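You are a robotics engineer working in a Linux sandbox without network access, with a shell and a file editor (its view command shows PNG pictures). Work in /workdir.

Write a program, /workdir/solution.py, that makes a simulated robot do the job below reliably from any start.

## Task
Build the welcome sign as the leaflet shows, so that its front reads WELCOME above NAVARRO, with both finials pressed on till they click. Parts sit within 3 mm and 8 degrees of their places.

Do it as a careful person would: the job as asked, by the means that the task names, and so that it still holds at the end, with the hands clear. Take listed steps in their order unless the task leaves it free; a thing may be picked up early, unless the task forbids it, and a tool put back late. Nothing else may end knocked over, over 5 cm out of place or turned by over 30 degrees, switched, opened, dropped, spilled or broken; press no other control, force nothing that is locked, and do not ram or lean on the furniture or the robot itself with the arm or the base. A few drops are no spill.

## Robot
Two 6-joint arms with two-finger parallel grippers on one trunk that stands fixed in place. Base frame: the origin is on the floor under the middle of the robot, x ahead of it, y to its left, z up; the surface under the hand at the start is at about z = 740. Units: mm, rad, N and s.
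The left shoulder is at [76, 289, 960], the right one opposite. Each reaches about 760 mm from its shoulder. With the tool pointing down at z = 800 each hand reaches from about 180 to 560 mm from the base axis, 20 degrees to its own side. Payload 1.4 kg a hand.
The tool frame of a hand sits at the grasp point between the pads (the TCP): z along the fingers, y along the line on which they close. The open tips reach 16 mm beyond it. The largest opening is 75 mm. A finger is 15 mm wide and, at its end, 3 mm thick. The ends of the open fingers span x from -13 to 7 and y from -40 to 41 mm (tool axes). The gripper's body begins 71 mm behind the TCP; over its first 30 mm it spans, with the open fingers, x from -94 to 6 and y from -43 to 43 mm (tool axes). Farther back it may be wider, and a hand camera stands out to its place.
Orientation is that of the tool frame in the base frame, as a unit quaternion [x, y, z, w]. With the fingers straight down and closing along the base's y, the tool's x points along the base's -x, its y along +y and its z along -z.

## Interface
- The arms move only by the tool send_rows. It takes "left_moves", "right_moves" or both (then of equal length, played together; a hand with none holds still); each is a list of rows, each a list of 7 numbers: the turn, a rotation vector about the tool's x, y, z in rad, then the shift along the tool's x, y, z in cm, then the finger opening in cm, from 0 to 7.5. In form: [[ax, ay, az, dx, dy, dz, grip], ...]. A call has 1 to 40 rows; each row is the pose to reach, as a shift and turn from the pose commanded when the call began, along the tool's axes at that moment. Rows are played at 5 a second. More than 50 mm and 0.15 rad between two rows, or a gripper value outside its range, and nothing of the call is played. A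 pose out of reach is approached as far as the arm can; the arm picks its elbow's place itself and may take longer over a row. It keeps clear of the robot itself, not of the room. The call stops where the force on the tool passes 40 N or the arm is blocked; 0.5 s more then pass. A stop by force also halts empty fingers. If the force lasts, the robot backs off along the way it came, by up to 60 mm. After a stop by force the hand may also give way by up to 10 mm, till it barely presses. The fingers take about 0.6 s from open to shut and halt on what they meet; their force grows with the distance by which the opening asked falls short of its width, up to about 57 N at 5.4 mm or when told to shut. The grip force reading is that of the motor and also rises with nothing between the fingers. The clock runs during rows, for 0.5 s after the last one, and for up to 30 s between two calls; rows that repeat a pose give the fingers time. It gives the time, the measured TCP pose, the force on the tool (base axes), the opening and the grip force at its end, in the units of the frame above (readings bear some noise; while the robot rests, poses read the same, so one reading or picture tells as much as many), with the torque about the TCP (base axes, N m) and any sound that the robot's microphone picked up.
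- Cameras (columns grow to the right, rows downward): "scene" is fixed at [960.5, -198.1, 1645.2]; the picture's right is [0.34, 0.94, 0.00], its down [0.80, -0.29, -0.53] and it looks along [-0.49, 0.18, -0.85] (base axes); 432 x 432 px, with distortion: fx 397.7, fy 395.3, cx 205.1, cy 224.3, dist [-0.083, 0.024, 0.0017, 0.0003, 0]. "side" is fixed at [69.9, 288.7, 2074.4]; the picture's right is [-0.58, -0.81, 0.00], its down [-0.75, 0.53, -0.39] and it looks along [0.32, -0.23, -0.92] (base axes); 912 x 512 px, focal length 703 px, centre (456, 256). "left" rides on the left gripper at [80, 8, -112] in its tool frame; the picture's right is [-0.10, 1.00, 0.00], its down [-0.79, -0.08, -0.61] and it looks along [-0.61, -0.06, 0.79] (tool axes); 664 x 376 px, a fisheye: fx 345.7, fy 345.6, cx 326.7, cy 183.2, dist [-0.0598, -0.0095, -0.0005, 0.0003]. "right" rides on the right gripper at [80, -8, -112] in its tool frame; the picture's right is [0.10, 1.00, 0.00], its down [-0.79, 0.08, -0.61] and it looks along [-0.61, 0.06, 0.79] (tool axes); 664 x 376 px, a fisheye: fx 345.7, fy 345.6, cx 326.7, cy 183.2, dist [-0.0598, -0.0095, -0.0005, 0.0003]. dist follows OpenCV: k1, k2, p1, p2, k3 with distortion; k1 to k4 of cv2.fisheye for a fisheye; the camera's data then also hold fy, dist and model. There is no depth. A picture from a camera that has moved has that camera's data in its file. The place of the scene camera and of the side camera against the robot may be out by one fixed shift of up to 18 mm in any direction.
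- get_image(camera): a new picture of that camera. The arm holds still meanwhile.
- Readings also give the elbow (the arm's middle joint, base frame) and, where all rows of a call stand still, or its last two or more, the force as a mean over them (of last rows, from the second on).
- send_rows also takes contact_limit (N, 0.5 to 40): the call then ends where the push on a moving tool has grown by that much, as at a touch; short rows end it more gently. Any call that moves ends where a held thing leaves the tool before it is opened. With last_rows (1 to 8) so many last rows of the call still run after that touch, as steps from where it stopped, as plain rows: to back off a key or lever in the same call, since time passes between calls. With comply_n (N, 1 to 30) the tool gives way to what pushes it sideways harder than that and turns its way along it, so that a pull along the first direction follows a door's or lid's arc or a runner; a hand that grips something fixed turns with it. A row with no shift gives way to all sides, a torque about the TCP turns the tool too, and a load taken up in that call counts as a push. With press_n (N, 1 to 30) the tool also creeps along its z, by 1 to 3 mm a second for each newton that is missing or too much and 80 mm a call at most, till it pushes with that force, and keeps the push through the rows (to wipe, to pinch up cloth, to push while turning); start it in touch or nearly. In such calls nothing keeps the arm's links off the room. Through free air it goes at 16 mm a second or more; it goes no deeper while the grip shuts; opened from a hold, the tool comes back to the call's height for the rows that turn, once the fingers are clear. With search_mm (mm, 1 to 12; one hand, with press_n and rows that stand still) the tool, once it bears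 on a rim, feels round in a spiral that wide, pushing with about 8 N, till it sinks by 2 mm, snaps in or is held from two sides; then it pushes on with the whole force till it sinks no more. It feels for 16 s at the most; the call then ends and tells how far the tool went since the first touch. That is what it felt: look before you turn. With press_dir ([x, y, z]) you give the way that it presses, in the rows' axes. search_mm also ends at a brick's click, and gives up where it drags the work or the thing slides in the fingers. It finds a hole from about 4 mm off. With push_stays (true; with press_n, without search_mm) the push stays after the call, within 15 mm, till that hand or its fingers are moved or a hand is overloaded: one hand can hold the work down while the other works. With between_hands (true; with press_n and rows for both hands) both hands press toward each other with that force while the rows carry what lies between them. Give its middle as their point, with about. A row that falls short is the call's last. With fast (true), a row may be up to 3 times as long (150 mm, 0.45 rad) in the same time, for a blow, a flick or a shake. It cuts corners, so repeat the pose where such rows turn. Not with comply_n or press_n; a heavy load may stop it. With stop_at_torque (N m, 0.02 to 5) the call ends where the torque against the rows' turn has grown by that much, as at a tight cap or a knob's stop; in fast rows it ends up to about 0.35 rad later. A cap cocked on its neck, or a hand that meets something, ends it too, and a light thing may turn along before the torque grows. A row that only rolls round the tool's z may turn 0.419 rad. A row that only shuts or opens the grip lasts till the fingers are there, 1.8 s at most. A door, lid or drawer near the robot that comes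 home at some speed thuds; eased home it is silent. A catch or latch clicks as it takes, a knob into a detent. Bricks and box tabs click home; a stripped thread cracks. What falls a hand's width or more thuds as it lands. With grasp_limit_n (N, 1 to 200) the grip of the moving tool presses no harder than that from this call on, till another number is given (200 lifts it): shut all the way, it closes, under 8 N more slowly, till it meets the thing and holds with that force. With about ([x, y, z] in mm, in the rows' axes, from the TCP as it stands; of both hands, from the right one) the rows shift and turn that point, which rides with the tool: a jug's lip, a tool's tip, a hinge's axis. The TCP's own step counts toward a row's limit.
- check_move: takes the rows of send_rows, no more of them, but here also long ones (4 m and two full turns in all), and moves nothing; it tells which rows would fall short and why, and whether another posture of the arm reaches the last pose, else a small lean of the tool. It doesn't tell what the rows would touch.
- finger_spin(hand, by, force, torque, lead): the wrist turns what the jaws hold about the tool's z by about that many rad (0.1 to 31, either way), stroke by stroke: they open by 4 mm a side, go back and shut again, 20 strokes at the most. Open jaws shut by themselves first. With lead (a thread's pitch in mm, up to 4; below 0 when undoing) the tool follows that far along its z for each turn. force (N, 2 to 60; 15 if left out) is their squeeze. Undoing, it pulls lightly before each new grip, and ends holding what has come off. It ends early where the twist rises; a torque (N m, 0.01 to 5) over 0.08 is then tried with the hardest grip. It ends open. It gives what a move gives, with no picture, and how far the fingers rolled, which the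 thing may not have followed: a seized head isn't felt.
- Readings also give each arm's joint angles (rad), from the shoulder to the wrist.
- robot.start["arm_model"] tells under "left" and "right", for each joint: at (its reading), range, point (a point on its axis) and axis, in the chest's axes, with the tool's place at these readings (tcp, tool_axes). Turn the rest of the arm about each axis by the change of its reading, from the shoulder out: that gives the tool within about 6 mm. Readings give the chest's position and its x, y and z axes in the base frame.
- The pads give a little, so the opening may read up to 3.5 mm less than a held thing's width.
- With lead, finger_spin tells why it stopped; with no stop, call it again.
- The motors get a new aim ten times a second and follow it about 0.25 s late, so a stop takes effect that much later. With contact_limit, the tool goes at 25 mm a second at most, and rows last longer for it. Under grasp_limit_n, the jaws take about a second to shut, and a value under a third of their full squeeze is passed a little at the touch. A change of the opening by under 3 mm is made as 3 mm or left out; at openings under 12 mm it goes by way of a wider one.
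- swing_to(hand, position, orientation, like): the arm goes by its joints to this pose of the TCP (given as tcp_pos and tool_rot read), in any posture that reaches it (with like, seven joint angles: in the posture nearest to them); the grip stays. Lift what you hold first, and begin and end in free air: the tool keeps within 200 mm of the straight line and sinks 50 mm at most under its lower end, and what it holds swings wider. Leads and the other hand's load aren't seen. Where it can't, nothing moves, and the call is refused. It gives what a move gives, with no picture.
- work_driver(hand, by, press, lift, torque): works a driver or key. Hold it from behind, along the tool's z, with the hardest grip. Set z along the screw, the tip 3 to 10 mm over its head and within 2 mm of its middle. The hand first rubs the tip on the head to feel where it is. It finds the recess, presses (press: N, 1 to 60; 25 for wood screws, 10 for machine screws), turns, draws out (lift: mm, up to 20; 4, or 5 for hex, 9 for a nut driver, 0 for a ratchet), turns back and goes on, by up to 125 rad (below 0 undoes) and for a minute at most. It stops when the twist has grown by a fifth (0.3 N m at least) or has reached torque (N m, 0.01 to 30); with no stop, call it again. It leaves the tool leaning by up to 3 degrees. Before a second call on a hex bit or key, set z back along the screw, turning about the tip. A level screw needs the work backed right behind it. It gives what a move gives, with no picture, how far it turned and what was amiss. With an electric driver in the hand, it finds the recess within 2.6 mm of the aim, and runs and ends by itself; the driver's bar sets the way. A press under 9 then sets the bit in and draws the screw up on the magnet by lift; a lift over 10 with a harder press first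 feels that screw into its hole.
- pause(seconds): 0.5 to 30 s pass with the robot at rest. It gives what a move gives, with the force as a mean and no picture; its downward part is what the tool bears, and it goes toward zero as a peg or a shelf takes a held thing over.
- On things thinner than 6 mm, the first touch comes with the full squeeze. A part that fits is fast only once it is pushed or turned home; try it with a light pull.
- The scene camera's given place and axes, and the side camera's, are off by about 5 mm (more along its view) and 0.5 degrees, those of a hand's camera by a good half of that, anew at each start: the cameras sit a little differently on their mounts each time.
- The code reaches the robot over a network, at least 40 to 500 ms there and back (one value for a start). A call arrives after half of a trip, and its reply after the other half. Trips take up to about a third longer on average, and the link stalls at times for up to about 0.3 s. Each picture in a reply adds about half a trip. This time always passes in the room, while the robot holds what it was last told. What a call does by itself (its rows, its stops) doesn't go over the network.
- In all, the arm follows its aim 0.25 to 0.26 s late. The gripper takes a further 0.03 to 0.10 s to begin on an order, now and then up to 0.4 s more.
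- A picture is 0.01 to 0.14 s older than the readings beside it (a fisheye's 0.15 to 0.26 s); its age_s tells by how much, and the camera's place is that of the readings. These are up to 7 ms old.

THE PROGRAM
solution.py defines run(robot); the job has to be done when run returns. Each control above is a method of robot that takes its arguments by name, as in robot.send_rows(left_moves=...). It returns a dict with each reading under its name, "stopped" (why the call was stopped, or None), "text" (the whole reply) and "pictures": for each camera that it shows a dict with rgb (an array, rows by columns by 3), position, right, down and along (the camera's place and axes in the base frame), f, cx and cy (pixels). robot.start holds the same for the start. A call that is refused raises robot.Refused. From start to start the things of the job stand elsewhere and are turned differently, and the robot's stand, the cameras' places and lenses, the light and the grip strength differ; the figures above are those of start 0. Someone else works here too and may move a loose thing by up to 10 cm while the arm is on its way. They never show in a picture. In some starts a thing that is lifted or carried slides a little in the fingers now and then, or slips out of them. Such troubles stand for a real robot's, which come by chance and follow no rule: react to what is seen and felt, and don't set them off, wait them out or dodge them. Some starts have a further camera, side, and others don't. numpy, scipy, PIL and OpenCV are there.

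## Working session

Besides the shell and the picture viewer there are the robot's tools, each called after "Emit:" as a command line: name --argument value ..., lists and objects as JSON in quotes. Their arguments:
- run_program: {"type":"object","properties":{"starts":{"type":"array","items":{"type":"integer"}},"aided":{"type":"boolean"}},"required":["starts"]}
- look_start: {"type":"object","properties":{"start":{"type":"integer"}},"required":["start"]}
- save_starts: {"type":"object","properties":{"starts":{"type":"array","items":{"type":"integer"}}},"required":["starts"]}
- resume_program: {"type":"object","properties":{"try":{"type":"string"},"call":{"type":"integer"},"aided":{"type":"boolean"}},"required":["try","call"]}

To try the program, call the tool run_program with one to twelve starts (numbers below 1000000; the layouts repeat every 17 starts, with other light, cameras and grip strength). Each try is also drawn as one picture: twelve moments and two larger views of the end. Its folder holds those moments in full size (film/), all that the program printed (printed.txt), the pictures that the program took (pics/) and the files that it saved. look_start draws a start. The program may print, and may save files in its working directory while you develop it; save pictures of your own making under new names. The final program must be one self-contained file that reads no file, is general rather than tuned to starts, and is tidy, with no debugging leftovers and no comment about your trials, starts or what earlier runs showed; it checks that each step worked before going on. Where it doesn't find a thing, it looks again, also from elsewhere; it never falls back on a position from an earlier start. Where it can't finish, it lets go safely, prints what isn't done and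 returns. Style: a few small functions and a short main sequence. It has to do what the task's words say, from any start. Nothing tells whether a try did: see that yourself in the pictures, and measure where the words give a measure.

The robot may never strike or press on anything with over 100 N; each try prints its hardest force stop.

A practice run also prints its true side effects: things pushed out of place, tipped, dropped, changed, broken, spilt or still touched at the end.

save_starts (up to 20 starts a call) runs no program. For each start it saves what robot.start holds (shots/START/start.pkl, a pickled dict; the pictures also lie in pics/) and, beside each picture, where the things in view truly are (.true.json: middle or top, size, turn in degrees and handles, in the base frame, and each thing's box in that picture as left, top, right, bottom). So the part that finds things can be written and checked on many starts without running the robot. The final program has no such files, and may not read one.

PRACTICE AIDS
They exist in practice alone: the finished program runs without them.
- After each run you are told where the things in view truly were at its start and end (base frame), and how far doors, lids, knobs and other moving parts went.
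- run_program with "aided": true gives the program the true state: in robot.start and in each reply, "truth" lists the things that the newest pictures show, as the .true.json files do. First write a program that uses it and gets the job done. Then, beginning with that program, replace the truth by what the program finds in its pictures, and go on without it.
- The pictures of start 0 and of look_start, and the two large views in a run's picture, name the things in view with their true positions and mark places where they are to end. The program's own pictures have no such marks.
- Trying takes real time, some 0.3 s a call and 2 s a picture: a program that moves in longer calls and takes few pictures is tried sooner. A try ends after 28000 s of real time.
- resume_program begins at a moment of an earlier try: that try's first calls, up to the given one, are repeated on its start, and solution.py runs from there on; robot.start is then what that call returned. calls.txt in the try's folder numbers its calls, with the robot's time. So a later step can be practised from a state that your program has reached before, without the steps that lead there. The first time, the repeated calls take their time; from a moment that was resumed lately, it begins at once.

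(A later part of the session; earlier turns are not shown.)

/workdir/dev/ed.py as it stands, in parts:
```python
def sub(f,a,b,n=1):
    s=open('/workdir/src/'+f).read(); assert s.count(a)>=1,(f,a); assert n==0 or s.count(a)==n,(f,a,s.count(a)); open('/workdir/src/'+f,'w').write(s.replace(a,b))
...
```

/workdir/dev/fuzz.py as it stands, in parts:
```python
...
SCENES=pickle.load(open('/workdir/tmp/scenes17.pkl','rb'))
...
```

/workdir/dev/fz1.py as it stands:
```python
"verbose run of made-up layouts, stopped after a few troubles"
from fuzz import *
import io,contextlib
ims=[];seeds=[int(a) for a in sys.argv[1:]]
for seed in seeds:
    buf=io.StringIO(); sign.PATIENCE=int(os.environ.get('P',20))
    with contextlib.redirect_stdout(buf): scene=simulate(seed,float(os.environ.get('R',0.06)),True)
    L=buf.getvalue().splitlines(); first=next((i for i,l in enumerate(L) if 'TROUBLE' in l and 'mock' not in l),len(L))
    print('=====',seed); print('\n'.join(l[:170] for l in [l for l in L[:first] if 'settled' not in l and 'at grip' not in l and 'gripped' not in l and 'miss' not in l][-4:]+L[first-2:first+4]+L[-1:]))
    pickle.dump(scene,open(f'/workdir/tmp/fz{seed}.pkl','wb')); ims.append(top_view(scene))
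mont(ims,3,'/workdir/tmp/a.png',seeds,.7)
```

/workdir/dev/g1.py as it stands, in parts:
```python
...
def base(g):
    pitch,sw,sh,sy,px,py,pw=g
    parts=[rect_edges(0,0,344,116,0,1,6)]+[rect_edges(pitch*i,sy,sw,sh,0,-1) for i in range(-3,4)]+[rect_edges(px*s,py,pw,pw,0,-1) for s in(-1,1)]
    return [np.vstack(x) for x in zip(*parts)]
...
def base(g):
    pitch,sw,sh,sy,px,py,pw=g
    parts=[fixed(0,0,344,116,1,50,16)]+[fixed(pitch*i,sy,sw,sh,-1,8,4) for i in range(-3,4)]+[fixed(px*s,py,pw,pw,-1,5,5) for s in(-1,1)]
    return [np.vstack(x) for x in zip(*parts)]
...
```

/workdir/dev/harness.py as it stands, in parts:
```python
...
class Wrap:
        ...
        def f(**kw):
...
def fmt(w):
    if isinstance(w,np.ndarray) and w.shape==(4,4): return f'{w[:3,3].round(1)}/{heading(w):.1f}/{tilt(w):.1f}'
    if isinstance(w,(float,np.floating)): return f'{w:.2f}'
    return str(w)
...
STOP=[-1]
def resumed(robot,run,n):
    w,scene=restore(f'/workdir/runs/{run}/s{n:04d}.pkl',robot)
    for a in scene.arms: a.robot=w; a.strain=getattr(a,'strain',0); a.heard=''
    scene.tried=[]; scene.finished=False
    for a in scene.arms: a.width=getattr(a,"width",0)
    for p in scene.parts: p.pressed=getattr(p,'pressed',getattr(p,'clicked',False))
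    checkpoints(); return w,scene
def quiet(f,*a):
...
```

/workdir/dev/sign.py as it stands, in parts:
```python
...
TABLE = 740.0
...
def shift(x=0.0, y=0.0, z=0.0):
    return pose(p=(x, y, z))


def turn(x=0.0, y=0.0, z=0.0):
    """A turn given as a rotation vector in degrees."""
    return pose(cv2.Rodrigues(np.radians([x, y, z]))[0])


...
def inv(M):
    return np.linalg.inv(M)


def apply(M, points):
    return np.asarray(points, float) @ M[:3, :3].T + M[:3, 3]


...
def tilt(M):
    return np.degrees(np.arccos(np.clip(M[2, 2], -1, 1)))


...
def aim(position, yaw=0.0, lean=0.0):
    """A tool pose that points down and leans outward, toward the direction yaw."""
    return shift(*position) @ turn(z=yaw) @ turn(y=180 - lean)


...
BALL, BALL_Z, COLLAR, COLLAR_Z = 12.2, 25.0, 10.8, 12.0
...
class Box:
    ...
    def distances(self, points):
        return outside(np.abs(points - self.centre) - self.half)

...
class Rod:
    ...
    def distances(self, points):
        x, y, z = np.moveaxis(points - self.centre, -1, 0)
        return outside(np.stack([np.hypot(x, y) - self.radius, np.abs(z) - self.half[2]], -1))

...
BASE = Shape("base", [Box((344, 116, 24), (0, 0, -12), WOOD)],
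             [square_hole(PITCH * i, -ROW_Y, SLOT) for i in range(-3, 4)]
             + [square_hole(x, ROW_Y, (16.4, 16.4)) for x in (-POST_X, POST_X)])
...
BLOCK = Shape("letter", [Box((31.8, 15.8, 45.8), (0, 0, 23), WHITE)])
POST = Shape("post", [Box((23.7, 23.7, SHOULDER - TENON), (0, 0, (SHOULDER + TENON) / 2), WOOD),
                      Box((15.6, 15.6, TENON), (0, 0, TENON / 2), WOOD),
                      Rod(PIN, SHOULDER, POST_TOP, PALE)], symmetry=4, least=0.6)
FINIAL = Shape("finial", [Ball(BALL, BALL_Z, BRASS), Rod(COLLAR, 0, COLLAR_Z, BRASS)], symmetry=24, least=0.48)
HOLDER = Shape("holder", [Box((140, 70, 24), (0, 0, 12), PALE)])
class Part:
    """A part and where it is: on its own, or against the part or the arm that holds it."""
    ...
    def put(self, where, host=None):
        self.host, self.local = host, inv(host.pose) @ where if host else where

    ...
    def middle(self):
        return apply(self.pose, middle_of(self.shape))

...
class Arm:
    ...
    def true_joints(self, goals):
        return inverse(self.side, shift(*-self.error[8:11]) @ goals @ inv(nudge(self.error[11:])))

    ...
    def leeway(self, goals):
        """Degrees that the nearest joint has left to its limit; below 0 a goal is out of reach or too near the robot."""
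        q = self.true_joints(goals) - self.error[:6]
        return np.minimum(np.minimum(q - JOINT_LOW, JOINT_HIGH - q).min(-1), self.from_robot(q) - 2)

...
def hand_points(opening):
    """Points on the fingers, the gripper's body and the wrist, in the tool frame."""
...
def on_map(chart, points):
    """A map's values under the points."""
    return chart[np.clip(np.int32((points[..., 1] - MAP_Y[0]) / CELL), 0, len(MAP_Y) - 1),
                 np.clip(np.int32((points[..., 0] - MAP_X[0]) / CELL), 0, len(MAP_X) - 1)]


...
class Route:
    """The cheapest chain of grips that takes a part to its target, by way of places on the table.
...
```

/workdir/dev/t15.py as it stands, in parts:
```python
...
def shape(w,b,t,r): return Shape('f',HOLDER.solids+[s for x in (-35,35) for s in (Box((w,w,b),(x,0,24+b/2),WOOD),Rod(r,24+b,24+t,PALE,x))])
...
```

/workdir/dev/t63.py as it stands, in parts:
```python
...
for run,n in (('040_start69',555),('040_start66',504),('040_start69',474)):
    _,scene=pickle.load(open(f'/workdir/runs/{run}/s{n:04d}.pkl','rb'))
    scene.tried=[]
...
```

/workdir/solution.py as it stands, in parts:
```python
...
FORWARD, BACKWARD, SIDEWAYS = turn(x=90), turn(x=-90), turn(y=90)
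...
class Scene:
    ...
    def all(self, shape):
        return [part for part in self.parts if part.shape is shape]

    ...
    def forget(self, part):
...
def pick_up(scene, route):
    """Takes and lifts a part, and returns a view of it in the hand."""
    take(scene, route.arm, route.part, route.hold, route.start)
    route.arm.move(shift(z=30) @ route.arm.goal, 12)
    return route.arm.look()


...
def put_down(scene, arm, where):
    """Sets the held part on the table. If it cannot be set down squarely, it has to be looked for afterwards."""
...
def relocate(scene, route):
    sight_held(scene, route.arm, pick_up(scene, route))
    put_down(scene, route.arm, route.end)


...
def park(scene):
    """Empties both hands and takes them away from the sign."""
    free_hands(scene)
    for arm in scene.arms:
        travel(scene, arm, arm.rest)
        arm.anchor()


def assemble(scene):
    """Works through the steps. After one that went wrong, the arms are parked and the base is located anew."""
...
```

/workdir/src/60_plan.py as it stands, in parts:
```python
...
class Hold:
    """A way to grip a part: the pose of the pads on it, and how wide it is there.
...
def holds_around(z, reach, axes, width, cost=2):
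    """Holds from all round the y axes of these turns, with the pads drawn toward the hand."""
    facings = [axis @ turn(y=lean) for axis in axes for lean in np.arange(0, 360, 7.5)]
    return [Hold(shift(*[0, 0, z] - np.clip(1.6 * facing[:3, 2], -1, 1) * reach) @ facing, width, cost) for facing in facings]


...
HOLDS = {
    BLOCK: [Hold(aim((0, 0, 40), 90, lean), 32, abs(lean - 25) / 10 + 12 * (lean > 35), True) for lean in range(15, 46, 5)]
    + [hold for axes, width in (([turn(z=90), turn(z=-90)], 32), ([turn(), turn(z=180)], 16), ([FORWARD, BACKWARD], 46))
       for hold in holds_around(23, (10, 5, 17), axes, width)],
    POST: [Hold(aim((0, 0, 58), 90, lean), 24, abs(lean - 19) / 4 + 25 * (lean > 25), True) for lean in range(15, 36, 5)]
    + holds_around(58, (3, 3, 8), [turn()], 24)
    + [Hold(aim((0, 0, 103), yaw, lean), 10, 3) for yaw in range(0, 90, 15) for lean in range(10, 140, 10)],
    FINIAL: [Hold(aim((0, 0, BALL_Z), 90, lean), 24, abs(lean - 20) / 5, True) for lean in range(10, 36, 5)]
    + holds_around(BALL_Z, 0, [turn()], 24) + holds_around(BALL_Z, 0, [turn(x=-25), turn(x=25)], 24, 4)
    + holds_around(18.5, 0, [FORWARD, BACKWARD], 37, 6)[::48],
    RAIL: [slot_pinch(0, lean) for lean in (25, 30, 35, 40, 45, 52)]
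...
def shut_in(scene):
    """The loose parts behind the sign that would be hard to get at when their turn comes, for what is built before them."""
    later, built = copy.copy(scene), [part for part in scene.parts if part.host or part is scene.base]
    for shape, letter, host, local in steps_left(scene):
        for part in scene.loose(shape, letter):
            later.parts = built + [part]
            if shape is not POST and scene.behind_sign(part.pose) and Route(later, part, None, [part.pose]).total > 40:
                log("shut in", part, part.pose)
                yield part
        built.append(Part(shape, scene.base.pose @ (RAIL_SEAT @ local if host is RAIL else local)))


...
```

```bash
sleep 575; cd /workdir; cat tmp/fz_a.txt tmp/fz_b.txt | wc -l; grep -v '{}$' tmp/fz_a.txt tmp/fz_b.txt | cut -c1-250
```

```text
186
tmp/fz_a.txt:201 STUCK no hand can bring the finial to its place takes 17 base [440. -40.] -90 38s {'forgot finial': 21, 'no hand can bring the finial to its place': 21}
tmp/fz_a.txt:208 STUCK no hand can bring the finial to its place takes 20 base [440.  60.] -90 45s {'forgot finial': 20, 'no hand can bring the finial to its place': 20}
tmp/fz_a.txt:236 STUCK no hand can bring the letter M to its place takes 26 base [440.  -0.] -90 65s {'forgot letter M': 21, 'no hand can bring the letter M to its place': 21}
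tmp/fz_b.txt:316 STUCK no hand can bring the post to its place takes 14 base [440.  -0.] -90 66s {'forgot post': 20, 'no hand can bring the post to its place': 20}
tmp/fz_b.txt:318 STUCK no hand can bring the post to its place takes 13 base [440.  -0.] -90 61s {'forgot post': 21, 'no hand can bring the post to its place': 21}
tmp/fz_b.txt:349 built takes 26 base [446.  68.] -82 29s {'tight travel -1 (letter M)': 1}
tmp/fz_b.txt:363 STUCK no hand can bring the finial to its place takes 18 base [440.  -0.] -90 53s {'forgot finial': 21, 'no hand can bring the finial to its place': 21}
tmp/fz_b.txt:375 STUCK no hand can bring the finial to its place takes 19 base [440.  20.] -90 41s {'forgot finial': 20, 'no hand can bring the finial to its place': 20}
```

```bash
cd /workdir/dev; export OMP_NUM_THREADS=1 OPENBLAS_NUM_THREADS=1; P=7 python3 fz1.py 236 318 363 375; cat > t81.py <<'E'
from fuzz import *
def far(p): return np.hypot(p.middle[0]-60,abs(p.middle[1])-300)
for seed in map(int,sys.argv[1:]):
    s=pickle.load(open(f'/workdir/tmp/fz{seed}.pkl','rb'))
    for p in s.parts:
        if p.shape in (FINIAL,POST,BLOCK) and not p.host:
            l=copy.copy(s); l.parts=[s.base,p]; l.tried=[]; l.from_leaflet=s.from_leaflet*0+200; s.tried=[]
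            if not Route(s,p,None,[p.pose]): print(seed,p,p.middle.round(),round(far(p)),on_map(s.from_leaflet,p.middle),Route(l,p,None,[p.pose]).total)
E
python3 t81.py 236 318 363 375
```

```text
===== 236
   sits letter C [0. 0. 0. 0. 0. 0.]
take letter O right [ 537.1 -322.9  739.8]/-49.3/0.3 lean 25.27 final True
   seated? [ 0.  -0.3 -0.  -0.  -0.   0. ]
   sits letter O [0. 0. 0. 0. 0. 0.]
   seated? [ 0.  -0.3 -0.  -0.  -0.   0. ]
   sits letter O [0. 0. 0. 0. 0. 0.]
TROUBLE no hand can bring the letter M to its place
TROUBLE no hand can bring the letter M to its place
TROUBLE no hand can bring the letter M to its place
TROUBLE no hand can bring the letter M to its place
236 STUCK no hand can bring the letter M to its place takes 26 base [440.  -0.] -90 78s {'forgot letter M': 8, 'no hand can bring the letter M to its place': 8}
===== 318
   sunk 0.00
take post right [549.8 -61.3 740. ]/-63.3/0.0 lean 20.00 final True
   seated? [ 0. -1.  0. -0. -0.  0.]
   sits post [0. 0. 0. 0. 0. 0.]
   seated? [ 0. -1.  0. -0. -0.  0.]
   sits post [0. 0. 0. 0. 0. 0.]
TROUBLE no hand can bring the post to its place
TROUBLE no hand can bring the post to its place
TROUBLE no hand can bring the post to its place
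TROUBLE no hand can bring the post to its place
318 STUCK no hand can bring the post to its place takes 13 base [440.  -0.] -90 62s {'forgot post': 8, 'no hand can bring the post to its place': 8}
===== 363
   peck [0. 0. 0. 0.] [6. 6.]
   seated? [ 0.01  0.02  2.    0.   -0.   -0.  ]
take finial left [474. 150. 854.]/-109.9/0.0 lean 8.00 final False
   pressed 12 [ 0.02 -0.01  0.  ] [0.9, 0.0, 0.2] snap
   gripped 23 [ 0.02  0.   -0.   -0.    0.    0.  ]
   pressed 12 [ 0.02 -0.01  0.  ] [0.9, 0.0, 0.2] snap
TROUBLE no hand can bring the finial to its place
TROUBLE no hand can bring the finial to its place
TROUBLE no hand can bring the finial to its place
TROUBLE no hand can bring the finial to its place
363 STUCK no hand can bring the finial to its place takes 18 base [440.  -0.] -90 67s {'forgot finial': 8, 'no hand can bring the finial to its place': 8}
===== 375
   peck [0. 0. 0. 0.] [6. 6.]
   seated? [ 0.01  0.02  2.    0.   -0.   -0.  ]
take finial left [474. 170. 854.]/-107.4/0.0 lean 8.00 final False
   pressed 12 [ 0.02 -0.01  0.  ] [0.9, 0.0, 0.2] snap
   gripped 23 [ 0.02  0.   -0.   -0.    0.    0.  ]
   pressed 12 [ 0.02 -0.01  0.  ] [0.9, 0.0, 0.2] snap
TROUBLE no hand can bring the finial to its place
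TROUBLE no hand can bring the finial to its place
TROUBLE no hand can bring the finial to its place
TROUBLE no hand can bring the finial to its place
375 STUCK no hand can bring the finial to its place takes 19 base [440.  20.] -90 43s {'forgot finial': 7, 'no hand can bring the finial to its place': 7}
236 letter M [643. 180. 763.] 595 73.471596 16.94000005722046
318 post [812. 346. 797.] 753 52.4563 inf
363 finial [ 758. -125.  765.] 720 41.41017 inf
375 finial [ 784. -151.  765.] 739 79.5625 inf
```

View /workdir/tmp/a.png

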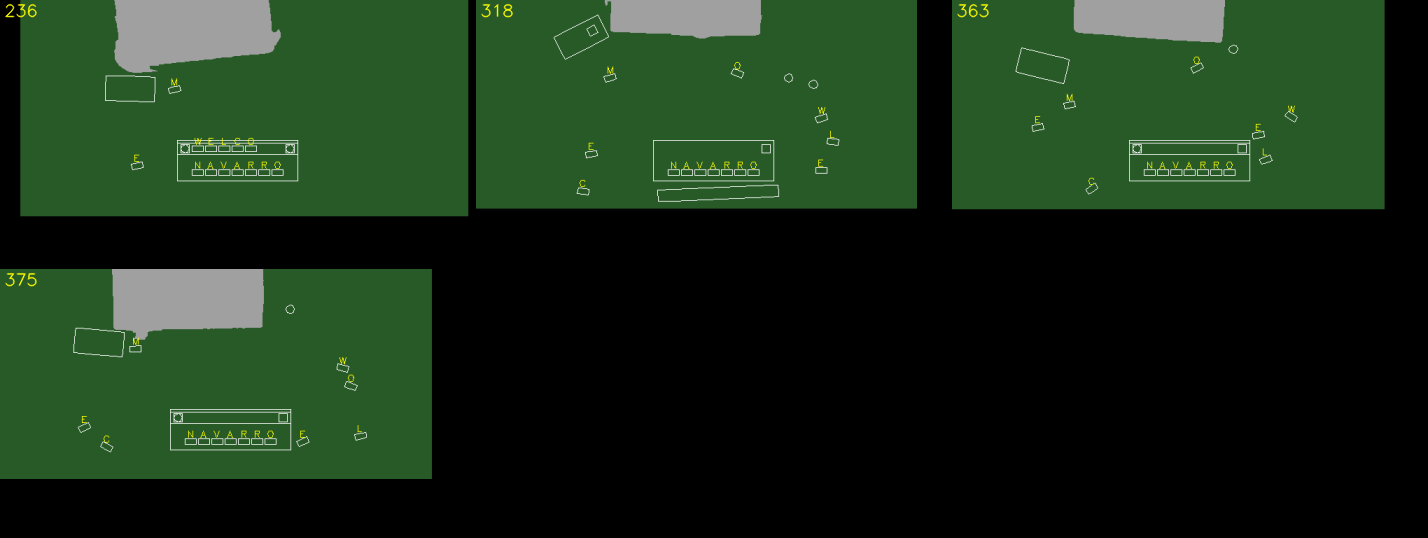

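```bash
cd /workdir/dev; python3 - <<'E'
from ed import *
sub('60_plan.py','if part.host or part is scene.base]','if part.host or part.shape in (BASE, HOLDER)]')
E
./build.sh; export OMP_NUM_THREADS=1 OPENBLAS_NUM_THREADS=1; python3 fuzz.py 236 1; grep -v '{}$' ../tmp/fz_a.txt ../tmp/fz_b.txt | cut -c1-150 | tail -n +9; cat ../tmp/fz_a.txt ../tmp/fz_b.txt | wc -l; cat > t82.py <<'E'
from fuzz import *
s=copy.deepcopy(SCENES[0]); s.tried=[]; s.from_leaflet=s.from_leaflet*0+200; s.base.put(shift(400,400,766))
def reach(shape,z,holds):
    sign.HOLDS[shape]=holds; best=None
    for r in range(700,800,3):
        p=Part(shape,shift(60+r*np.cos(.2),-300+r*np.sin(.2),TABLE+z)@turn(z=-70)); s.parts=[s.base,p]
        R=Route(s,p,None,[p.pose])
        if not R: return best
        tool=R.start@R.hold.grip; closed=apply(inv(R.start)@tool,hand_points(R.hold.width)[:144])
        best=(r,round(float(R.total),0), round(180-tilt(tool)),round(R.arm.leeway(tool),1),'collar',shape.solids[1].distances(closed).min().round(1),R.arm.true_joints(tool).round())
old=dict(sign.HOLDS)
print('now',reach(FINIAL,0,old[FINIAL]))
for a in (0,15,25,30,35,40,45):
    print(a,reach(FINIAL,0,[Hold(shift(z=BALL_Z)@turn(x=sg*a)@turn(y=l),24,4) for sg in (-1,1) for l in np.arange(100,140,1.5)]))
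print('post now',reach(POST,9,old[POST]))
for a in (0,20,40):
  for z in (103,108):
    print(a,z,reach(POST,9,[Hold(aim((0,0,z),yaw,l),10,3) for yaw in range(0,90,10) for l in np.arange(60,80,2)]))
  break
E
python3 t82.py
```

```text
236 built takes 30 base [440.  -0.] -90 34s {}
200
now (724, 35.0, 57, np.float64(2.7), 'collar', np.float64(-2.8), array([ 12.,  85.,  31.,   8.,   4., -33.]))
0 (718, 42.0, 56, np.float64(1.3), 'collar', np.float64(1.7), array([13., 85., 30., 10., -6.,  4.]))
15 (718, 38.0, 56, np.float64(3.0), 'collar', np.float64(-1.5), array([ 13.,  84.,  31.,   9.,  -3., -16.]))
25 (727, 37.0, 58, np.float64(4.9), 'collar', np.float64(-2.8), array([ 12.,  84.,  33.,   4.,   5., -33.]))
30 (733, 38.0, 60, np.float64(3.0), 'collar', np.float64(-3.7), array([ 13.,  86.,  31.,   3.,   2., -37.]))
35 (739, 39.0, 62, np.float64(2.0), 'collar', np.float64(-5.3), array([ 10.,  87.,  30.,   2.,  15., -49.]))
40 (745, 40.0, 64, np.float64(2.6), 'collar', np.float64(-5.7), array([ 11.,  88.,  31.,  -2.,  13., -52.]))
45 (751, 41.0, 66, np.float64(1.8), 'collar', np.float64(-5.9), array([ 12.,  90.,  30.,  -5.,  10., -56.]))
post now (754, 30.0, 70, np.float64(2.5), 'collar', np.float64(76.7), array([13., 80., 31., -0., -8.,  3.]))
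0 103 (769, 28.0, 78, np.float64(4.4), 'collar', np.float64(77.3), array([ 12.,  83.,  33., -13.,  -2.,   0.]))
0 108 (769, 28.0, 78, np.float64(4.6), 'collar', np.float64(82.3), array([ 12.,  82.,  33., -13.,  -2.,   0.]))
```

```bash
cd /workdir/dev; export OMP_NUM_THREADS=1 OPENBLAS_NUM_THREADS=1; python3 - <<'E'
s=open('t82.py').read()
s=s[:s.index("old=dict")]+'''
for dx in (3,5):
  for a in (0,25,35,40,45,55):
    print(dx,a,reach(FINIAL,0,[Hold(shift(z=BALL_Z)@turn(x=sg*a)@turn(y=l)@shift(-dx),24,4) for sg in (-1,1) for l in np.arange(100,140,2.5)]))
'''
open('t82.py','w').write(s)
E
python3 t82.py; ls ../runs/045_start96/s*.pkl | tr '\n' ' '; grep -n "finial" ../runs/045_start9[0-7]/log.txt | grep take | head -40
```

```text
3 0 (712, 33.0, 55, np.float64(3.5), 'collar', np.float64(3.9), array([13., 83., 32., 11., -6.,  4.]))
3 25 (727, 36.0, 59, np.float64(5.0), 'collar', np.float64(-0.9), array([ 12.,  84.,  33.,   4.,   5., -33.]))
3 35 (739, 37.0, 62, np.float64(2.6), 'collar', np.float64(-3.3), array([ 10.,  87.,  31.,   1.,  15., -49.]))
3 40 (745, 37.0, 64, np.float64(3.2), 'collar', np.float64(-3.8), array([ 11.,  88.,  32.,  -3.,  13., -52.]))
3 45 (751, 39.0, 66, np.float64(2.4), 'collar', np.float64(-4.2), array([ 12.,  89.,  31.,  -6.,  11., -56.]))
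3 55 (757, 38.0, 71, np.float64(5.0), 'collar', np.float64(-4.6), array([ 13.,  91.,  33., -15.,   7., -63.]))
5 0 (718, 40.0, 57, np.float64(3.9), 'collar', np.float64(5.7), array([13., 84., 32.,  7., -7.,  4.]))
5 25 (727, 35.0, 59, np.float64(4.1), 'collar', np.float64(0.0), array([ 12.,  85.,  33.,   5.,   5., -33.]))
5 35 (739, 36.0, 62, np.float64(2.4), 'collar', np.float64(-1.9), array([ 10.,  87.,  31.,   2.,  15., -49.]))
5 40 (745, 35.0, 64, np.float64(3.1), 'collar', np.float64(-2.5), array([ 11.,  88.,  31.,  -2.,  13., -52.]))
5 45 (751, 37.0, 66, np.float64(2.4), 'collar', np.float64(-3.1), array([ 12.,  89.,  31.,  -6.,  11., -56.]))
5 55 (757, 37.0, 71, np.float64(5.1), 'collar', np.float64(-3.7), array([ 13.,  91.,  33., -15.,   6., -63.]))
../runs/045_start96/s0080.pkl ../runs/045_start96/s0097.pkl ../runs/045_start96/s0113.pkl ../runs/045_start96/s0129.pkl ../runs/045_start96/s0146.pkl ../runs/045_start96/s0163.pkl ../runs/045_start96/s0180.pkl ../runs/045_start96/s0196.pkl ../runs/045_start96/s0221.pkl ../runs/045_start96/s0235.pkl ../runs/045_start96/s0254.pkl ../runs/045_start96/s0271.pkl ../runs/045_start96/s0293.pkl ../runs/045_start96/s0312.pkl ../runs/045_start96/s0331.pkl ../runs/045_start96/s0355.pkl ../runs/045_start96/s0369.pkl ../runs/045_start96/s0386.pkl ../runs/045_start96/s0397.pkl ../runs/045_start96/s0414.pkl ../runs/045_start96/s0423.pkl ../runs/045_start96/s0441.pkl ../runs/045_start96/s0461.pkl ../runs/045_start96/s0478.pkl ../runs/045_start96/s0493.pkl ../runs/045_start96/s0512.pkl ../runs/045_start96/s0528.pkl ../runs/045_start96/s0543.pkl ../runs/045_start96/s0560.pkl ../runs/045_start96/s0576.pkl ../runs/045_start90/log.txt:311:[342 775s] take finial right [ 655.8 -243.1  740.3]/-14.7/0.3 lean 52.74 final False
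../runs/045_start90/log.txt:322:[357 816s] take finial left [ 368.8 -163.1  740. ]/-147.9/0.0 lean 20.00 final True
../runs/045_start90/log.txt:342:[378 876s] take finial left [503.  188.2 853.8]/-104.2/0.0 lean 8.00 final False
../runs/045_start90/log.txt:355:[390 903s] take finial right [630.8 -97.7 739.7]/-60.0/0.0 lean 30.00 final True
../runs/045_start90/log.txt:377:[411 955s] take finial right [ 478.1 -110.6  854.2]/-65.6/0.0 lean 8.00 final False
../runs/045_start91/log.txt:309:[338 777s] take finial right [ 555.  -231.6  739.9]/-39.8/0.1 lean 20.02 final True
../runs/045_start91/log.txt:321:[354 822s] take finial left [ 387.6 -140.2  740. ]/-146.3/0.0 lean 20.00 final True
../runs/045_start91/log.txt:339:[373 876s] take finial left [473.6 236.9 853.1]/-98.7/0.0 lean 8.00 final False
../runs/045_start91/log.txt:352:[385 902s] take finial right [ 611.4 -158.4  740. ]/-74.4/0.1 lean 25.02 final True
../runs/045_start91/log.txt:368:[402 943s] take finial right [483.7 -63.9 854.8]/-60.9/0.0 lean 11.00 final False
../runs/045_start92/log.txt:275:[300 696s] take finial right [ 585.1 -244.4  740. ]/-89.8/0.1 lean 20.06 final True
../runs/045_start92/log.txt:286:[315 738s] take finial left [ 349.7 -123.8  740. ]/-133.0/0.0 lean 20.00 final True
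../runs/045_start92/log.txt:303:[333 787s] take finial left [476.5 164.2 853.7]/-108.1/0.0 lean 8.00 final False
../runs/045_start92/log.txt:315:[344 811s] take finial right [ 661.3 -288.   740. ]/-89.6/0.1 lean 30.00 final True
../runs/045_start92/log.txt:334:[364 863s] take finial right [ 492.1 -135.2  853.3]/-69.1/0.0 lean 8.00 final False
../runs/045_start93/log.txt:289:[315 670s] take finial right [ 679.2 -278.9  739.9]/45.1/0.0 lean 52.51 final False
../runs/045_start93/log.txt:302:[332 718s] take finial left [376.4 263.8 740. ]/175.7/0.0 lean 20.00 final True
../runs/045_start93/log.txt:318:[349 765s] take finial left [481.4 163.  854.1]/-108.0/0.0 lean 8.00 final False
../runs/045_start93/log.txt:328:[358 783s] take finial right [ 687.6 -196.1  740. ]/0.5/0.1 lean 52.56 final False
../runs/045_start93/log.txt:340:[374 821s] take finial right [ 505.3 -343.1  740. ]/-15.6/0.0 lean 20.00 final True
../runs/045_start93/log.txt:356:[390 861s] take finial right [ 495.4 -136.5  853.1]/-69.4/0.0 lean 8.00 final False
../runs/045_start94/log.txt:258:[281 652s] take finial right [ 596.6 -255.6  740. ]/-114.3/0.1 lean 20.14 final True
../runs/045_start94/log.txt:270:[297 698s] take finial left [ 360.  -123.4  740. ]/-124.5/0.0 lean 20.00 final True
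../runs/045_start94/log.txt:286:[328 768s] take finial left [277.3 -78.2 739.9]/-159.6/3.5 lean 14.92 final True
../runs/045_start94/log.txt:306:[347 817s] take finial left [501.5 161.4 852.4]/-107.5/0.0 lean 8.00 final False
../runs/045_start94/log.txt:319:[359 844s] take finial right [ 613.6 -184.7  740. ]/-74.9/0.1 lean 20.06 final True
../runs/045_start94/log.txt:337:[378 893s] take finial right [ 510.4 -140.1  852.6]/-70.4/0.0 lean 8.00 final False
../runs/045_start95/log.txt:300:[336 757s] take finial right [ 614.7 -185.7  739.9]/-75.1/0.0 lean 20.03 final True
../runs/045_start95/log.txt:311:[351 800s] take finial left [ 345.1 -143.3  740. ]/-143.9/0.0 lean 20.00 final True
../runs/045_start95/log.txt:328:[369 848s] take finial left [470.4 172.7 853.1]/-107.2/0.0 lean 8.00 final False
../runs/045_start95/log.txt:339:[379 870s] take finial right [ 719.8 -126.4  740.1]/30.2/0.0 lean 52.51 final False
../runs/045_start95/log.txt:351:[395 911s] take finial right [ 503.2 -269.7  740. ]/-30.5/0.0 lean 20.00 final True
../runs/045_start95/log.txt:367:[411 952s] take finial right [ 481.9 -129.5  851.9]/-68.0/0.0 lean 8.00 final False
../runs/045_start96/log.txt:286:[331 707s] take finial right [ 575.1 -332.7  739.9]/-89.3/0.2 lean 20.11 final True
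../runs/045_start96/log.txt:299:[355 748s] take finial right [ 489.6 -299.9  739.7]/20.3/0.8 lean 52.17 final False
../runs/045_start96/log.txt:310:[369 790s] take finial left [ 334.  -159.5  740. ]/168.0/0.0 lean 20.00 final True
../runs/045_start96/log.txt:326:[386 837s] take finial left [498.   77.9 854.3]/-116.9/0.0 lean 11.00 final False
../runs/045_start96/log.txt:338:[397 860s] take finial right [ 608.5 -255.8  740. ]/-74.9/0.0 lean 25.05 final True
../runs/045_start96/log.txt:354:[414 903s] take finial right [ 504.5 -223.7  852. ]/-80.2/0.0 lean 8.00 final False
../runs/045_start97/log.txt:285:[316 704s] take finial right [ 596.  -262.8  740. ]/-89.9/0.0 lean 20.02 final True
```

```bash
cd /workdir/dev; python3 - <<'E'
from ed import *
sub('60_plan.py','''    + holds_around(18.5, 0, [FORWARD, BACKWARD], 37, 6)[::48],''','''    + [Hold(shift(z=BALL_Z) @ turn(x=roll) @ turn(y=lean) @ shift(-5), 24, 12)  # rolled, the hand lies flatter and goes farther
       for roll in (-40, 40) for lean in (125, 128)]
    + holds_around(18.5, 0, [FORWARD, BACKWARD], 37, 6)[::48],''')
sub('60_plan.py','for lean in range(10, 140, 10)],','for lean in np.arange(10, 140, 7.5)],')
E
./build.sh; ls ../runs/045_start9[0-7]/s0*.pkl | wc -l; cat > far.py <<'E'
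import sys; sys.path.insert(0,'/workdir/dev')
from harness import *
def far_out(scene,r):
    finial=[f for f in scene.all(FINIAL) if not f.host][-1]
    old=sign.HOLDS[FINIAL]; sign.HOLDS[FINIAL]=[h for h in old if h.cost==12]
    places=[shift(60+r*np.cos(a),-300+r*np.sin(a),TABLE) for a in np.radians(np.arange(15,-25,-2))]
    places=[p for p in places if on_map(scene.from_leaflet,p[:3,3])>45 and on_map(scene.from_edge,p[:3,3])>40]
    route=Route(scene,finial,None,places,np.arange(len(places))*1.0); sign.HOLDS[FINIAL]=old
    print('far route',route.total,fmt(route.end))
    return route
def run(robot):
    w,scene=resumed(robot,RUN,N)
    for a in scene.arms: a.ahead=aim((420,300*a.side,965),0,15)
    def go():
        route=far_out(scene,R); relocate(scene,route)
        if route.part in scene.parts: scene.forget(route.part)
        park(scene); STOP[0]=6; sign.assemble(scene)
    quiet(go)
RUN,N,R='045_start96',397,738
E
python3 - <<'E'
from far import *
n,scene=pickle.load(open('/workdir/runs/045_start96/s0397.pkl','rb')); scene.tried=[]
far_out(scene,738)
E
cp far.py ../solution.py
```

```text
232
far route 64.91388702392578 [ 772.9 -491.   740. ]/-45.0/0.0
```

Emit:
resume_program --try "045_start96" --call 397

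```text
start 96: the program ran to its end; ended at 1019 s after 76 calls; force stops 0; side effects: none; picture: runs/049_start96/film.png
truly, at the start (base frame, mm): sign base middle [474.0, -74.0, 753.0], turned -89.0 degrees; sign post middle [690.0, 257.0, 808.0], turned -101.0 degrees; sign post middle [676.0, 188.0, 808.0], turned -101.0 degrees; letter rail middle [331.0, -89.0, 751.0], turned -100.0 degrees; letter block middle [527.0, -355.0, 763.0], turned -67.0 degrees; letter block middle [347.0, 294.0, 763.0], turned -63.0 degrees; letter block middle [389.0, -457.0, 763.0], turned -109.0 degrees; letter block middle [396.0, 262.0, 763.0], turned -113.0 degrees; letter block middle [581.0, -193.0, 763.0], turned -110.0 degrees; letter block middle [571.0, 160.0, 763.0], turned -93.0 degrees; letter block middle [294.0, -297.0, 763.0], turned -68.0 degrees; letter block middle [475.0, 355.0, 763.0], turned -79.0 degrees; letter block middle [416.0, -403.0, 763.0], turned -119.0 degrees; letter block middle [353.0, 235.0, 763.0], turned -98.0 degrees; letter block middle [396.0, 133.0, 763.0], turned -117.0 degrees; letter block middle [430.0, -337.0, 763.0], turned -56.0 degrees
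truly, at the end (base frame, mm): sign base middle [470.0, -75.0, 753.0], turned -89.0 degrees; sign post middle [501.0, 75.0, 808.0], turned -89.0 degrees; sign post middle [507.0, -225.0, 808.0], turned -179.0 degrees; letter rail middle [503.0, -75.0, 843.0], turned -89.0 degrees; letter block middle [501.0, 38.0, 865.0], turned -89.0 degrees; letter block middle [347.0, 294.0, 763.0], turned -63.0 degrees; letter block middle [389.0, -457.0, 763.0], turned -109.0 degrees; letter block middle [396.0, 262.0, 763.0], turned -113.0 degrees; letter block middle [438.0, -190.0, 777.0], turned -89.0 degrees; letter block middle [571.0, 160.0, 763.0], turned -93.0 degrees; letter block middle [294.0, -297.0, 763.0], turned -68.0 degrees; letter block middle [434.0, 39.0, 777.0], turned -91.0 degrees; letter block middle [436.0, -75.0, 777.0], turned -91.0 degrees; letter block middle [436.0, -37.0, 777.0], turned -90.0 degrees; letter block middle [435.0, 1.0, 777.0], turned -91.0 degrees; letter block middle [438.0, -151.0, 777.0], turned -90.0 degrees
[473 1019s] == advance 6
STUCK stop for dev
```

```bash
cd /workdir; cp tmp/final_048.py solution.py; cut -c1-170 runs/049_start96/log.txt | grep -v settled | head -90; ls runs/049_start96/views | tr '\n' ' '; cat dev/v.py
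```

```text
far route 64.91388702392578 [ 772.9 -491.   740. ]/-45.0/0.0
[397 0s] take finial right [ 608.5 -255.8  740. ]/15.1/0.0 lean 61.90 final False
[401 873s]    sight finial [ 1.59  4.75 -3.2   0.01 -0.04  0.19] 0.86 56
[402 876s]    at grip [ 0.26 -0.18  0.52 -0.22 -0.02 -0.32]
[403 878s]    gripped 22.80 [ 4.34 -1.66  0.38  0.15  0.58  0.45]
[405 880s]    sight finial [-3.03  2.11 -0.37  4.71  5.79  0.9 ] 0.79 48
[405 880s]    to [ 772.9 -491.   740. ]/-45.0/0.0
[407 883s]    sight finial [-6.48  4.34 -3.    4.65  6.46  0.95] 0.78 46
[408 886s]    sunk 7.62
[409 889s]    sunk 6.59
[410 892s]    sunk 0.95
[413 898s] lost finial [ 392.3 -297.   740. ]/22.2/0.0
[425 913s]    sight base [ 3.73 -2.89 -4.47 -0.28 -0.37  0.2 ] 0.79 707
[425 913s] stray [ 390. -296.  751.]
[431 922s]    seen finial [ 388.1 -294.4  739.7]/-140.8/1.1 0.76
[431 922s]    seen finial [ 395.8 -296.1  742.3]/-137.8/22.3 0.54
[431 922s] found finial [ 388.1 -294.4  739.7]/-140.8/1.1 0.76
[431 922s] == advance 8
[431 922s] take finial right [ 388.1 -294.4  739.7]/-140.8/1.1 lean 18.92 final True
[434 932s]    sight finial [ 0.73  0.06 -1.3   0.05 -0.09  0.76] 0.75 53
[435 935s]    at grip [ 0.7  -1.02  0.32  0.28 -0.11 -0.39]
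[436 936s]    gripped 22.80 [ 0.5  -0.97  0.09  0.1  -0.02 -0.2 ]
[438 938s]    sight finial [ 1.15 -0.67 -0.22 -0.15 -2.    0.04] 0.91 35
[440 943s]    sight finial [ 0.11 -0.47  0.46 -0.44 -0.33  0.01] 0.91 35
[440 943s]    sight rail [-3.71  2.04 -3.41  0.3  -0.56  0.1 ] 0.88 430
[440 943s]    miss [ 8.14 -3.05 14.23 -0.93  0.16 -0.63]
[442 947s]    sight finial [-0.08  0.03 -0.17  0.35 -0.15  0.01] 0.77 35
[442 947s]    sight rail [-0.77  0.01 -3.18  0.46 -0.4   0.01] 0.89 423
[442 947s]    miss [-0.24 -0.64 -0.58  0.05 -0.29 -0.1 ]
[443 951s]    peck [0. 0. 0. 0.] [4.72 4.72]
[444 954s]    seated? [ 0.26 -1.48  0.59 -0.5  -0.04 -0.08]
[447 959s] == advance 7
[447 959s] take finial right [ 504.4 -223.   851.9]/-80.1/0.0 lean 8.00 final False
[450 964s]    sight rail [ 0.56 -0.38 -2.69  0.33 -0.33 -0.05] 0.91 482
[450 964s]    sight finial [ 0.29  0.33  0.1   0.52 -2.23  0.07] 0.76 51
[450 964s]    sits finial [ 0.29  0.33  0.1   0.52 -2.23  0.07]
[451 968s]    at grip [-0.19  0.57  0.98  0.12  0.18  0.01]
[452 969s]    gripped 22.80 [-0.26  0.28  0.88 -0.    0.16  0.02]
[453] send_rows stopped=None {'heard': 'snap'}
[453 971s]    pressed 12 [-1.17  0.58 -3.75] [5.5, 1.9, 10.1] snap
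[456 978s] == advance 7
[456 978s] take letter W right [ 523.2 -355.5  739.3]/-67.3/1.0 lean 30.65 final True
[459 985s]    sight letter W [-0.12 -0.71 -3.14  0.37  0.09 -1.27] 0.96 70
[460 988s]    at grip [ 0.02  0.14  0.44 -0.11  0.3  -0.44]
[461 990s]    gripped 31.00 [ 0.4   0.38  0.63 -0.24  0.18 -0.14]
[463 991s]    sight letter W [ 0.08  0.28  0.01 -0.95  0.12 -0.01] 0.89 47
[463 991s]    reads letter W W 0.41
[465 998s]    sight letter W [-0.57  0.57 -0.93 -2.32  0.2  -0.09] 0.90 48
[465 998s]    sight rail [-1.06 -0.85  1.43 -0.05  0.12 -0.65] 0.83 342
[465 998s]    miss [ 2.62  0.96  8.24 -2.07  0.21  0.69]
[468 1005s]    sight letter W [ 0.18  0.31 -0.09  0.6  -0.18  0.07] 0.77 48
[468 1005s]    sight rail [ 0.83  0.2   1.77 -0.07  0.16 -0.15] 0.82 357
[468 1005s]    miss [-0.95 -0.17  1.44  0.44 -0.05  0.41]
[469 1014s]    seated? [-0.7  -0.13 -3.46 -0.04  0.1   0.14]
[473 1019s]    sight rail [-0.49  0.09  1.57  0.14  0.06  0.35] 0.87 308
[473 1019s]    sight letter W [ 0.44  0.51 -0.08  0.87  0.04 -0.18] 0.94 52
[473 1019s]    sits letter W [ 0.44  0.51 -0.08  0.87  0.04 -0.18]
[473 1019s] == advance 6
STUCK stop for dev
401.pkl 405.pkl 407.pkl 419.pkl 421.pkl 423.pkl 425.pkl 427.pkl 429.pkl 431.pkl 434.pkl 438.pkl 440.pkl 442.pkl 450.pkl 459.pkl 463.pkl 465.pkl 468.pkl 473.pkl "python3 v.py run n1 n2 ... : montage of logged views"
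from harness import *
import sys
run=sys.argv[1]; ns=[int(a) for a in sys.argv[2:]]
al=view_numbers(run)
if len(ns)==2 and ns[1]<0: ns=[n for n in al if n>=ns[0]][:-ns[1]]
mont([show(load_view(run,n)) for n in ns],2 if len(ns)<5 else 3,'/workdir/tmp/a.png',ns,1 if len(ns)<5 else .75)
```

```bash
cd /workdir/dev; python3 v.py 049_start96 401 405 407 427
```

```text
(no output)
```

View /workdir/tmp/a.png

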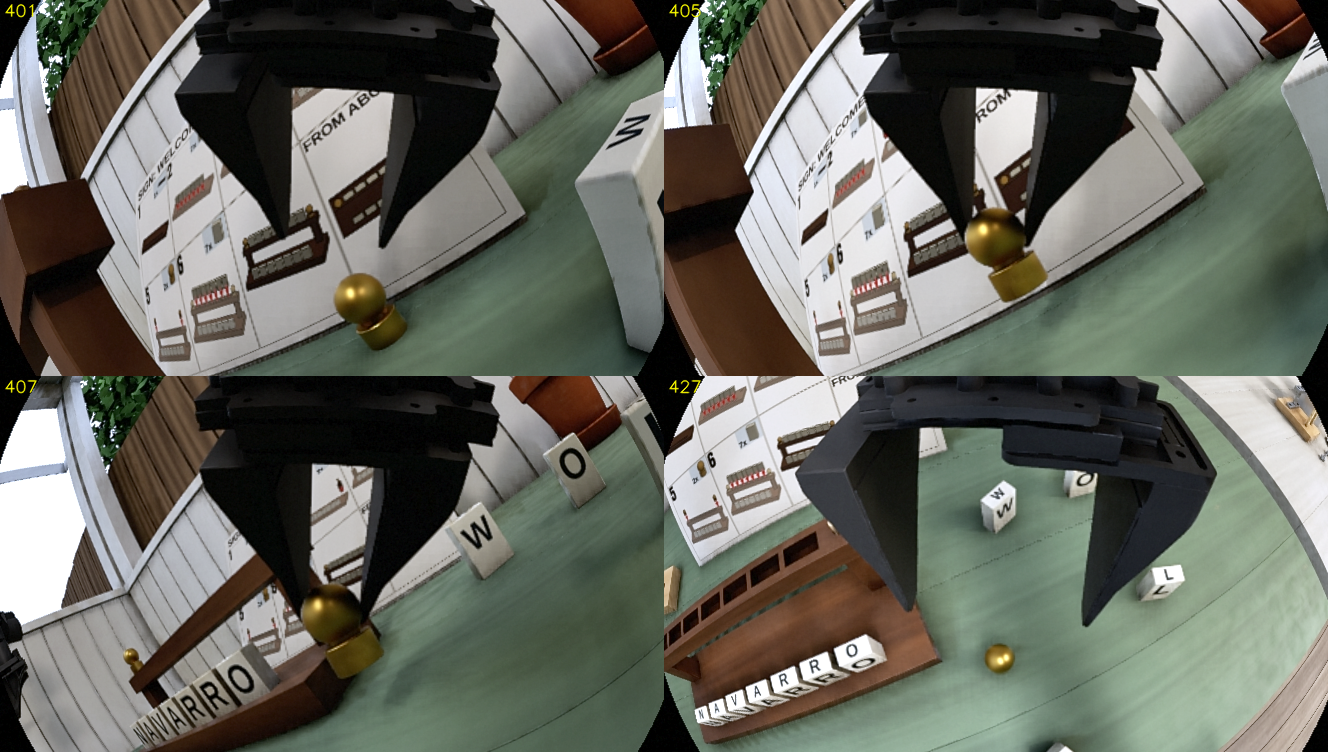

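```bash
cd /workdir/dev; python3 - <<'E'
from ed import *
sub('60_plan.py','@ shift(-5), 24, 12)','@ shift(-5), 24, 20)')
s=open('far.py').read()
s=s.replace("h.cost==12","h.cost==20").replace("np.arange(15,-25,-2)","np.arange(14,-3,-2)").replace("RUN,N,R='045_start96',397,738","RUN,N,R=TRY")
s=s.replace("route=far_out(scene,R); relocate(scene,route)","""route=far_out(scene,R); pick_up(scene,route); keep=sign.sight_held,sign.room_to_set_down
        sign.sight_held=lambda *a:True; sign.room_to_set_down=lambda *a:10; route.part.local=inv(route.hold.grip)
        put_down(scene,route.arm,route.end); sign.sight_held,sign.room_to_set_down=keep""")
s=s.replace("def far_out","TRY='045_start95',379,738\ndef far_out").replace("STOP[0]=6","STOP[0]=7")
open('far.py','w').write(s)
E
./build.sh; python3 - <<'E'
from far import *
for run,n in (('045_start95',379),('045_start90',390),('045_start93',358)):
    n,scene=pickle.load(open(f'/workdir/runs/{run}/s{n:04d}.pkl','rb')); scene.tried=[]
    try: r=far_out(scene,738); print(run,on_map(scene.from_leaflet,r.end[:3,3]),r.arrives)
    except Exception as e: print(run,repr(e))
E
cp far.py ../solution.py
```

```text
far route 61.526649475097656 [ 776.1 -121.5  740. ]/45.0/0.0
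045_start95 103.1814 True
far route 62.406267166137695 [ 796.2 -248.5  740. ]/45.0/0.0
045_start90 54.362793 True
045_start93 AttributeError("'Route' object has no attribute 'end'")
```

Emit:
resume_program --try "045_start95" --call 379

```text
start 95: the program ran to its end; ended at 1015 s after 66 calls; force stops 0; side effects: none; picture: runs/050_start95/film.png
truly, at the start (base frame, mm): sign base middle [525.0, 108.0, 753.0], turned -99.0 degrees; sign post middle [614.0, 427.0, 808.0], turned -97.0 degrees; sign post middle [606.0, 357.0, 808.0], turned -97.0 degrees; letter rail middle [391.0, -3.0, 751.0], turned -92.0 degrees; letter block middle [569.0, -246.0, 763.0], turned -56.0 degrees; letter block middle [473.0, 453.0, 763.0], turned -88.0 degrees; letter block middle [469.0, -316.0, 763.0], turned -118.0 degrees; letter block middle [355.0, 366.0, 763.0], turned -116.0 degrees; letter block middle [618.0, -111.0, 763.0], turned -115.0 degrees; letter block middle [404.0, 262.0, 763.0], turned -123.0 degrees; letter block middle [553.0, -146.0, 763.0], turned -68.0 degrees; letter block middle [525.0, 509.0, 763.0], turned -108.0 degrees; letter block middle [492.0, -118.0, 763.0], turned -78.0 degrees; letter block middle [324.0, 435.0, 763.0], turned -62.0 degrees; letter block middle [522.0, 325.0, 763.0], turned -77.0 degrees; letter block middle [524.0, -249.0, 763.0], turned -110.0 degrees
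truly, at the end (base frame, mm): sign base middle [440.0, 17.0, 753.0], turned -88.0 degrees; sign post middle [468.0, 168.0, 808.0], turned -178.0 degrees; sign post middle [479.0, -132.0, 808.0], turned -179.0 degrees; letter rail middle [474.0, 18.0, 843.0], turned -88.0 degrees; letter block middle [569.0, -246.0, 763.0], turned -56.0 degrees; letter block middle [473.0, 453.0, 763.0], turned -88.0 degrees; letter block middle [469.0, -316.0, 763.0], turned -118.0 degrees; letter block middle [355.0, 366.0, 763.0], turned -116.0 degrees; letter block middle [410.0, -99.0, 777.0], turned -88.0 degrees; letter block middle [404.0, 262.0, 763.0], turned -123.0 degrees; letter block middle [553.0, -146.0, 763.0], turned -68.0 degrees; letter block middle [402.0, 130.0, 777.0], turned -90.0 degrees; letter block middle [406.0, 16.0, 777.0], turned -89.0 degrees; letter block middle [405.0, 54.0, 777.0], turned -88.0 degrees; letter block middle [403.0, 92.0, 777.0], turned -89.0 degrees; letter block middle [409.0, -60.0, 777.0], turned -88.0 degrees
[445 1015s] == advance 7
STUCK stop for dev
```

```bash
cd /workdir; cp tmp/final_048.py solution.py; cut -c1-170 runs/050_start95/log.txt | head -90; ls runs/050_start95/views | tr '\n' ' '
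```

```text
far route 61.526649475097656 [ 776.1 -121.5  740. ]/45.0/0.0
[379 0s] take finial right [ 719.8 -126.4  740.1]/60.2/0.0 lean 63.94 final False
[382 881s]    settled [ 0.47 -0.33  0.78] [ 0.06 -0.04 -0.27  0.21 -0.02 -0.1 ]
[383 881s]    sight finial [-8.56  1.84 -2.93 -0.04 -0.    0.31] 0.75 56
[384 885s]    at grip [ 2.53  2.95 -0.2  -0.35  0.29 -0.06]
[385 886s]    gripped 22.40 [ 3.12  4.56 -0.32 -0.51  0.36  0.26]
[390 895s]    settled [ 1.86 -0.5   3.46] [ 0.02 -0.05 -0.23  0.01  0.05 -0.  ]
[391 898s]    settled [ 1.51 -0.61  1.58] [-0.01 -0.02 -0.6   0.09 -0.03 -0.09]
[392 901s]    sunk 0.02
[395 907s] lost finial [ 777.7 -121.9  740. ]/45.0/0.0
[407 925s] stray [ 792. -126.  751.]
[413 934s]    seen finial [ 777.9 -127.7  739.9]/-110.0/0.2 0.58
[413 934s]    seen finial [ 764.4 -134.5  751.2]/-76.6/85.8 0.51
[413 934s]    seen finial [ 779.3 -131.2  738.3]/-109.7/8.6 0.57
[413 934s] found finial [ 777.9 -127.7  739.9]/-110.0/0.2 0.58
[413 934s] == advance 8
[413 934s] take finial right [ 777.9 -127.7  739.9]/55.0/0.2 lean 62.06 final False
[415 943s]    settled [-3.71  0.44 -6.31] [-0.06  0.07 -0.75 -0.15 -0.02 -0.15]
[416 946s]    settled [-0.88  0.96  0.53] [ 0.04 -0.05  0.07 -0.4  -0.19  0.01]
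[417 946s]    sight finial [-0.09  0.24 -2.58 -0.05 -0.    0.39] 0.89 53
[418 950s]    at grip [ 0.81  2.08  0.42 -0.14 -0.18 -0.05]
[419 952s]    gripped 22.40 [ 3.37  3.5   0.9  -0.34  0.26  0.11]
[421 953s]    sight finial [ 0.95 -3.97 -1.06 -5.32  0.56  0.11] 0.67 48
[421 953s]    to [ 580.5 -397.4  740. ]/55.6/0.0
[423 958s]    sight finial [ 0.57 -0.04 -0.12 -0.31  0.36 -0.03] 0.71 48
[424 962s]    settled [ 1.85 -0.05  1.64] [ 0.07 -0.21  0.24 -0.31 -0.07  0.01]
[425 965s]    sunk 3.46
[426 968s]    sunk 0.23
[429 973s] == advance 8
[429 973s] take finial right [ 578.7 -396.7  740. ]/-154.4/0.0 lean 20.00 final True
[431 984s]    settled [-0.97 -1.36 -0.15] [ 0.05 -0.18 -0.05 -0.17  0.14  0.01]
[432 984s]    sight finial [ 2.01  0.62 -2.39  0.06 -0.1   0.61] 0.77 53
[433 987s]    at grip [ 2.34 -1.77  3.22  0.34  0.15  0.08]
[434 989s]    gripped 22.80 [ 2.17 -1.44  2.33  0.33  0.14 -0.01]
[436 991s]    sight finial [ 1.73  0.8  -1.33  1.16 -3.23  0.07] 0.86 37
[438 997s]    sight finial [-0.    1.15 -1.12  0.04 -0.78  0.04] 0.92 38
[438 997s]    sight rail [ 2.41 -3.88 -3.24 -0.06 -0.21  0.33] 0.87 452
[438 997s]    miss [ 1.37  4.19 11.29  0.01 -0.58 -0.28]
[439 1002s]    settled [-0.15  0.87 -0.44] [-0.05 -0.11 -0.17  0.02  0.14 -0.18]
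[440 1002s]    sight finial [-0.05 -0.28  0.16 -0.09 -0.09  0.02] 0.78 37
[440 1002s]    sight rail [ 0.56  0.7  -3.28 -0.19 -0.26 -0.1 ] 0.87 462
[440 1002s]    miss [-0.5  -0.88  0.72 -0.18  0.08  0.27]
[441 1007s]    peck [0. 0. 0. 0.] [2.61 2.61]
[442 1009s]    seated? [-0.18 -0.3   0.85  0.19 -0.11  0.02]
[445 1015s] == advance 7
STUCK stop for dev
383.pkl 387.pkl 389.pkl 401.pkl 403.pkl 405.pkl 407.pkl 409.pkl 411.pkl 413.pkl 417.pkl 421.pkl 423.pkl 432.pkl 436.pkl 438.pkl 440.pkl 
```

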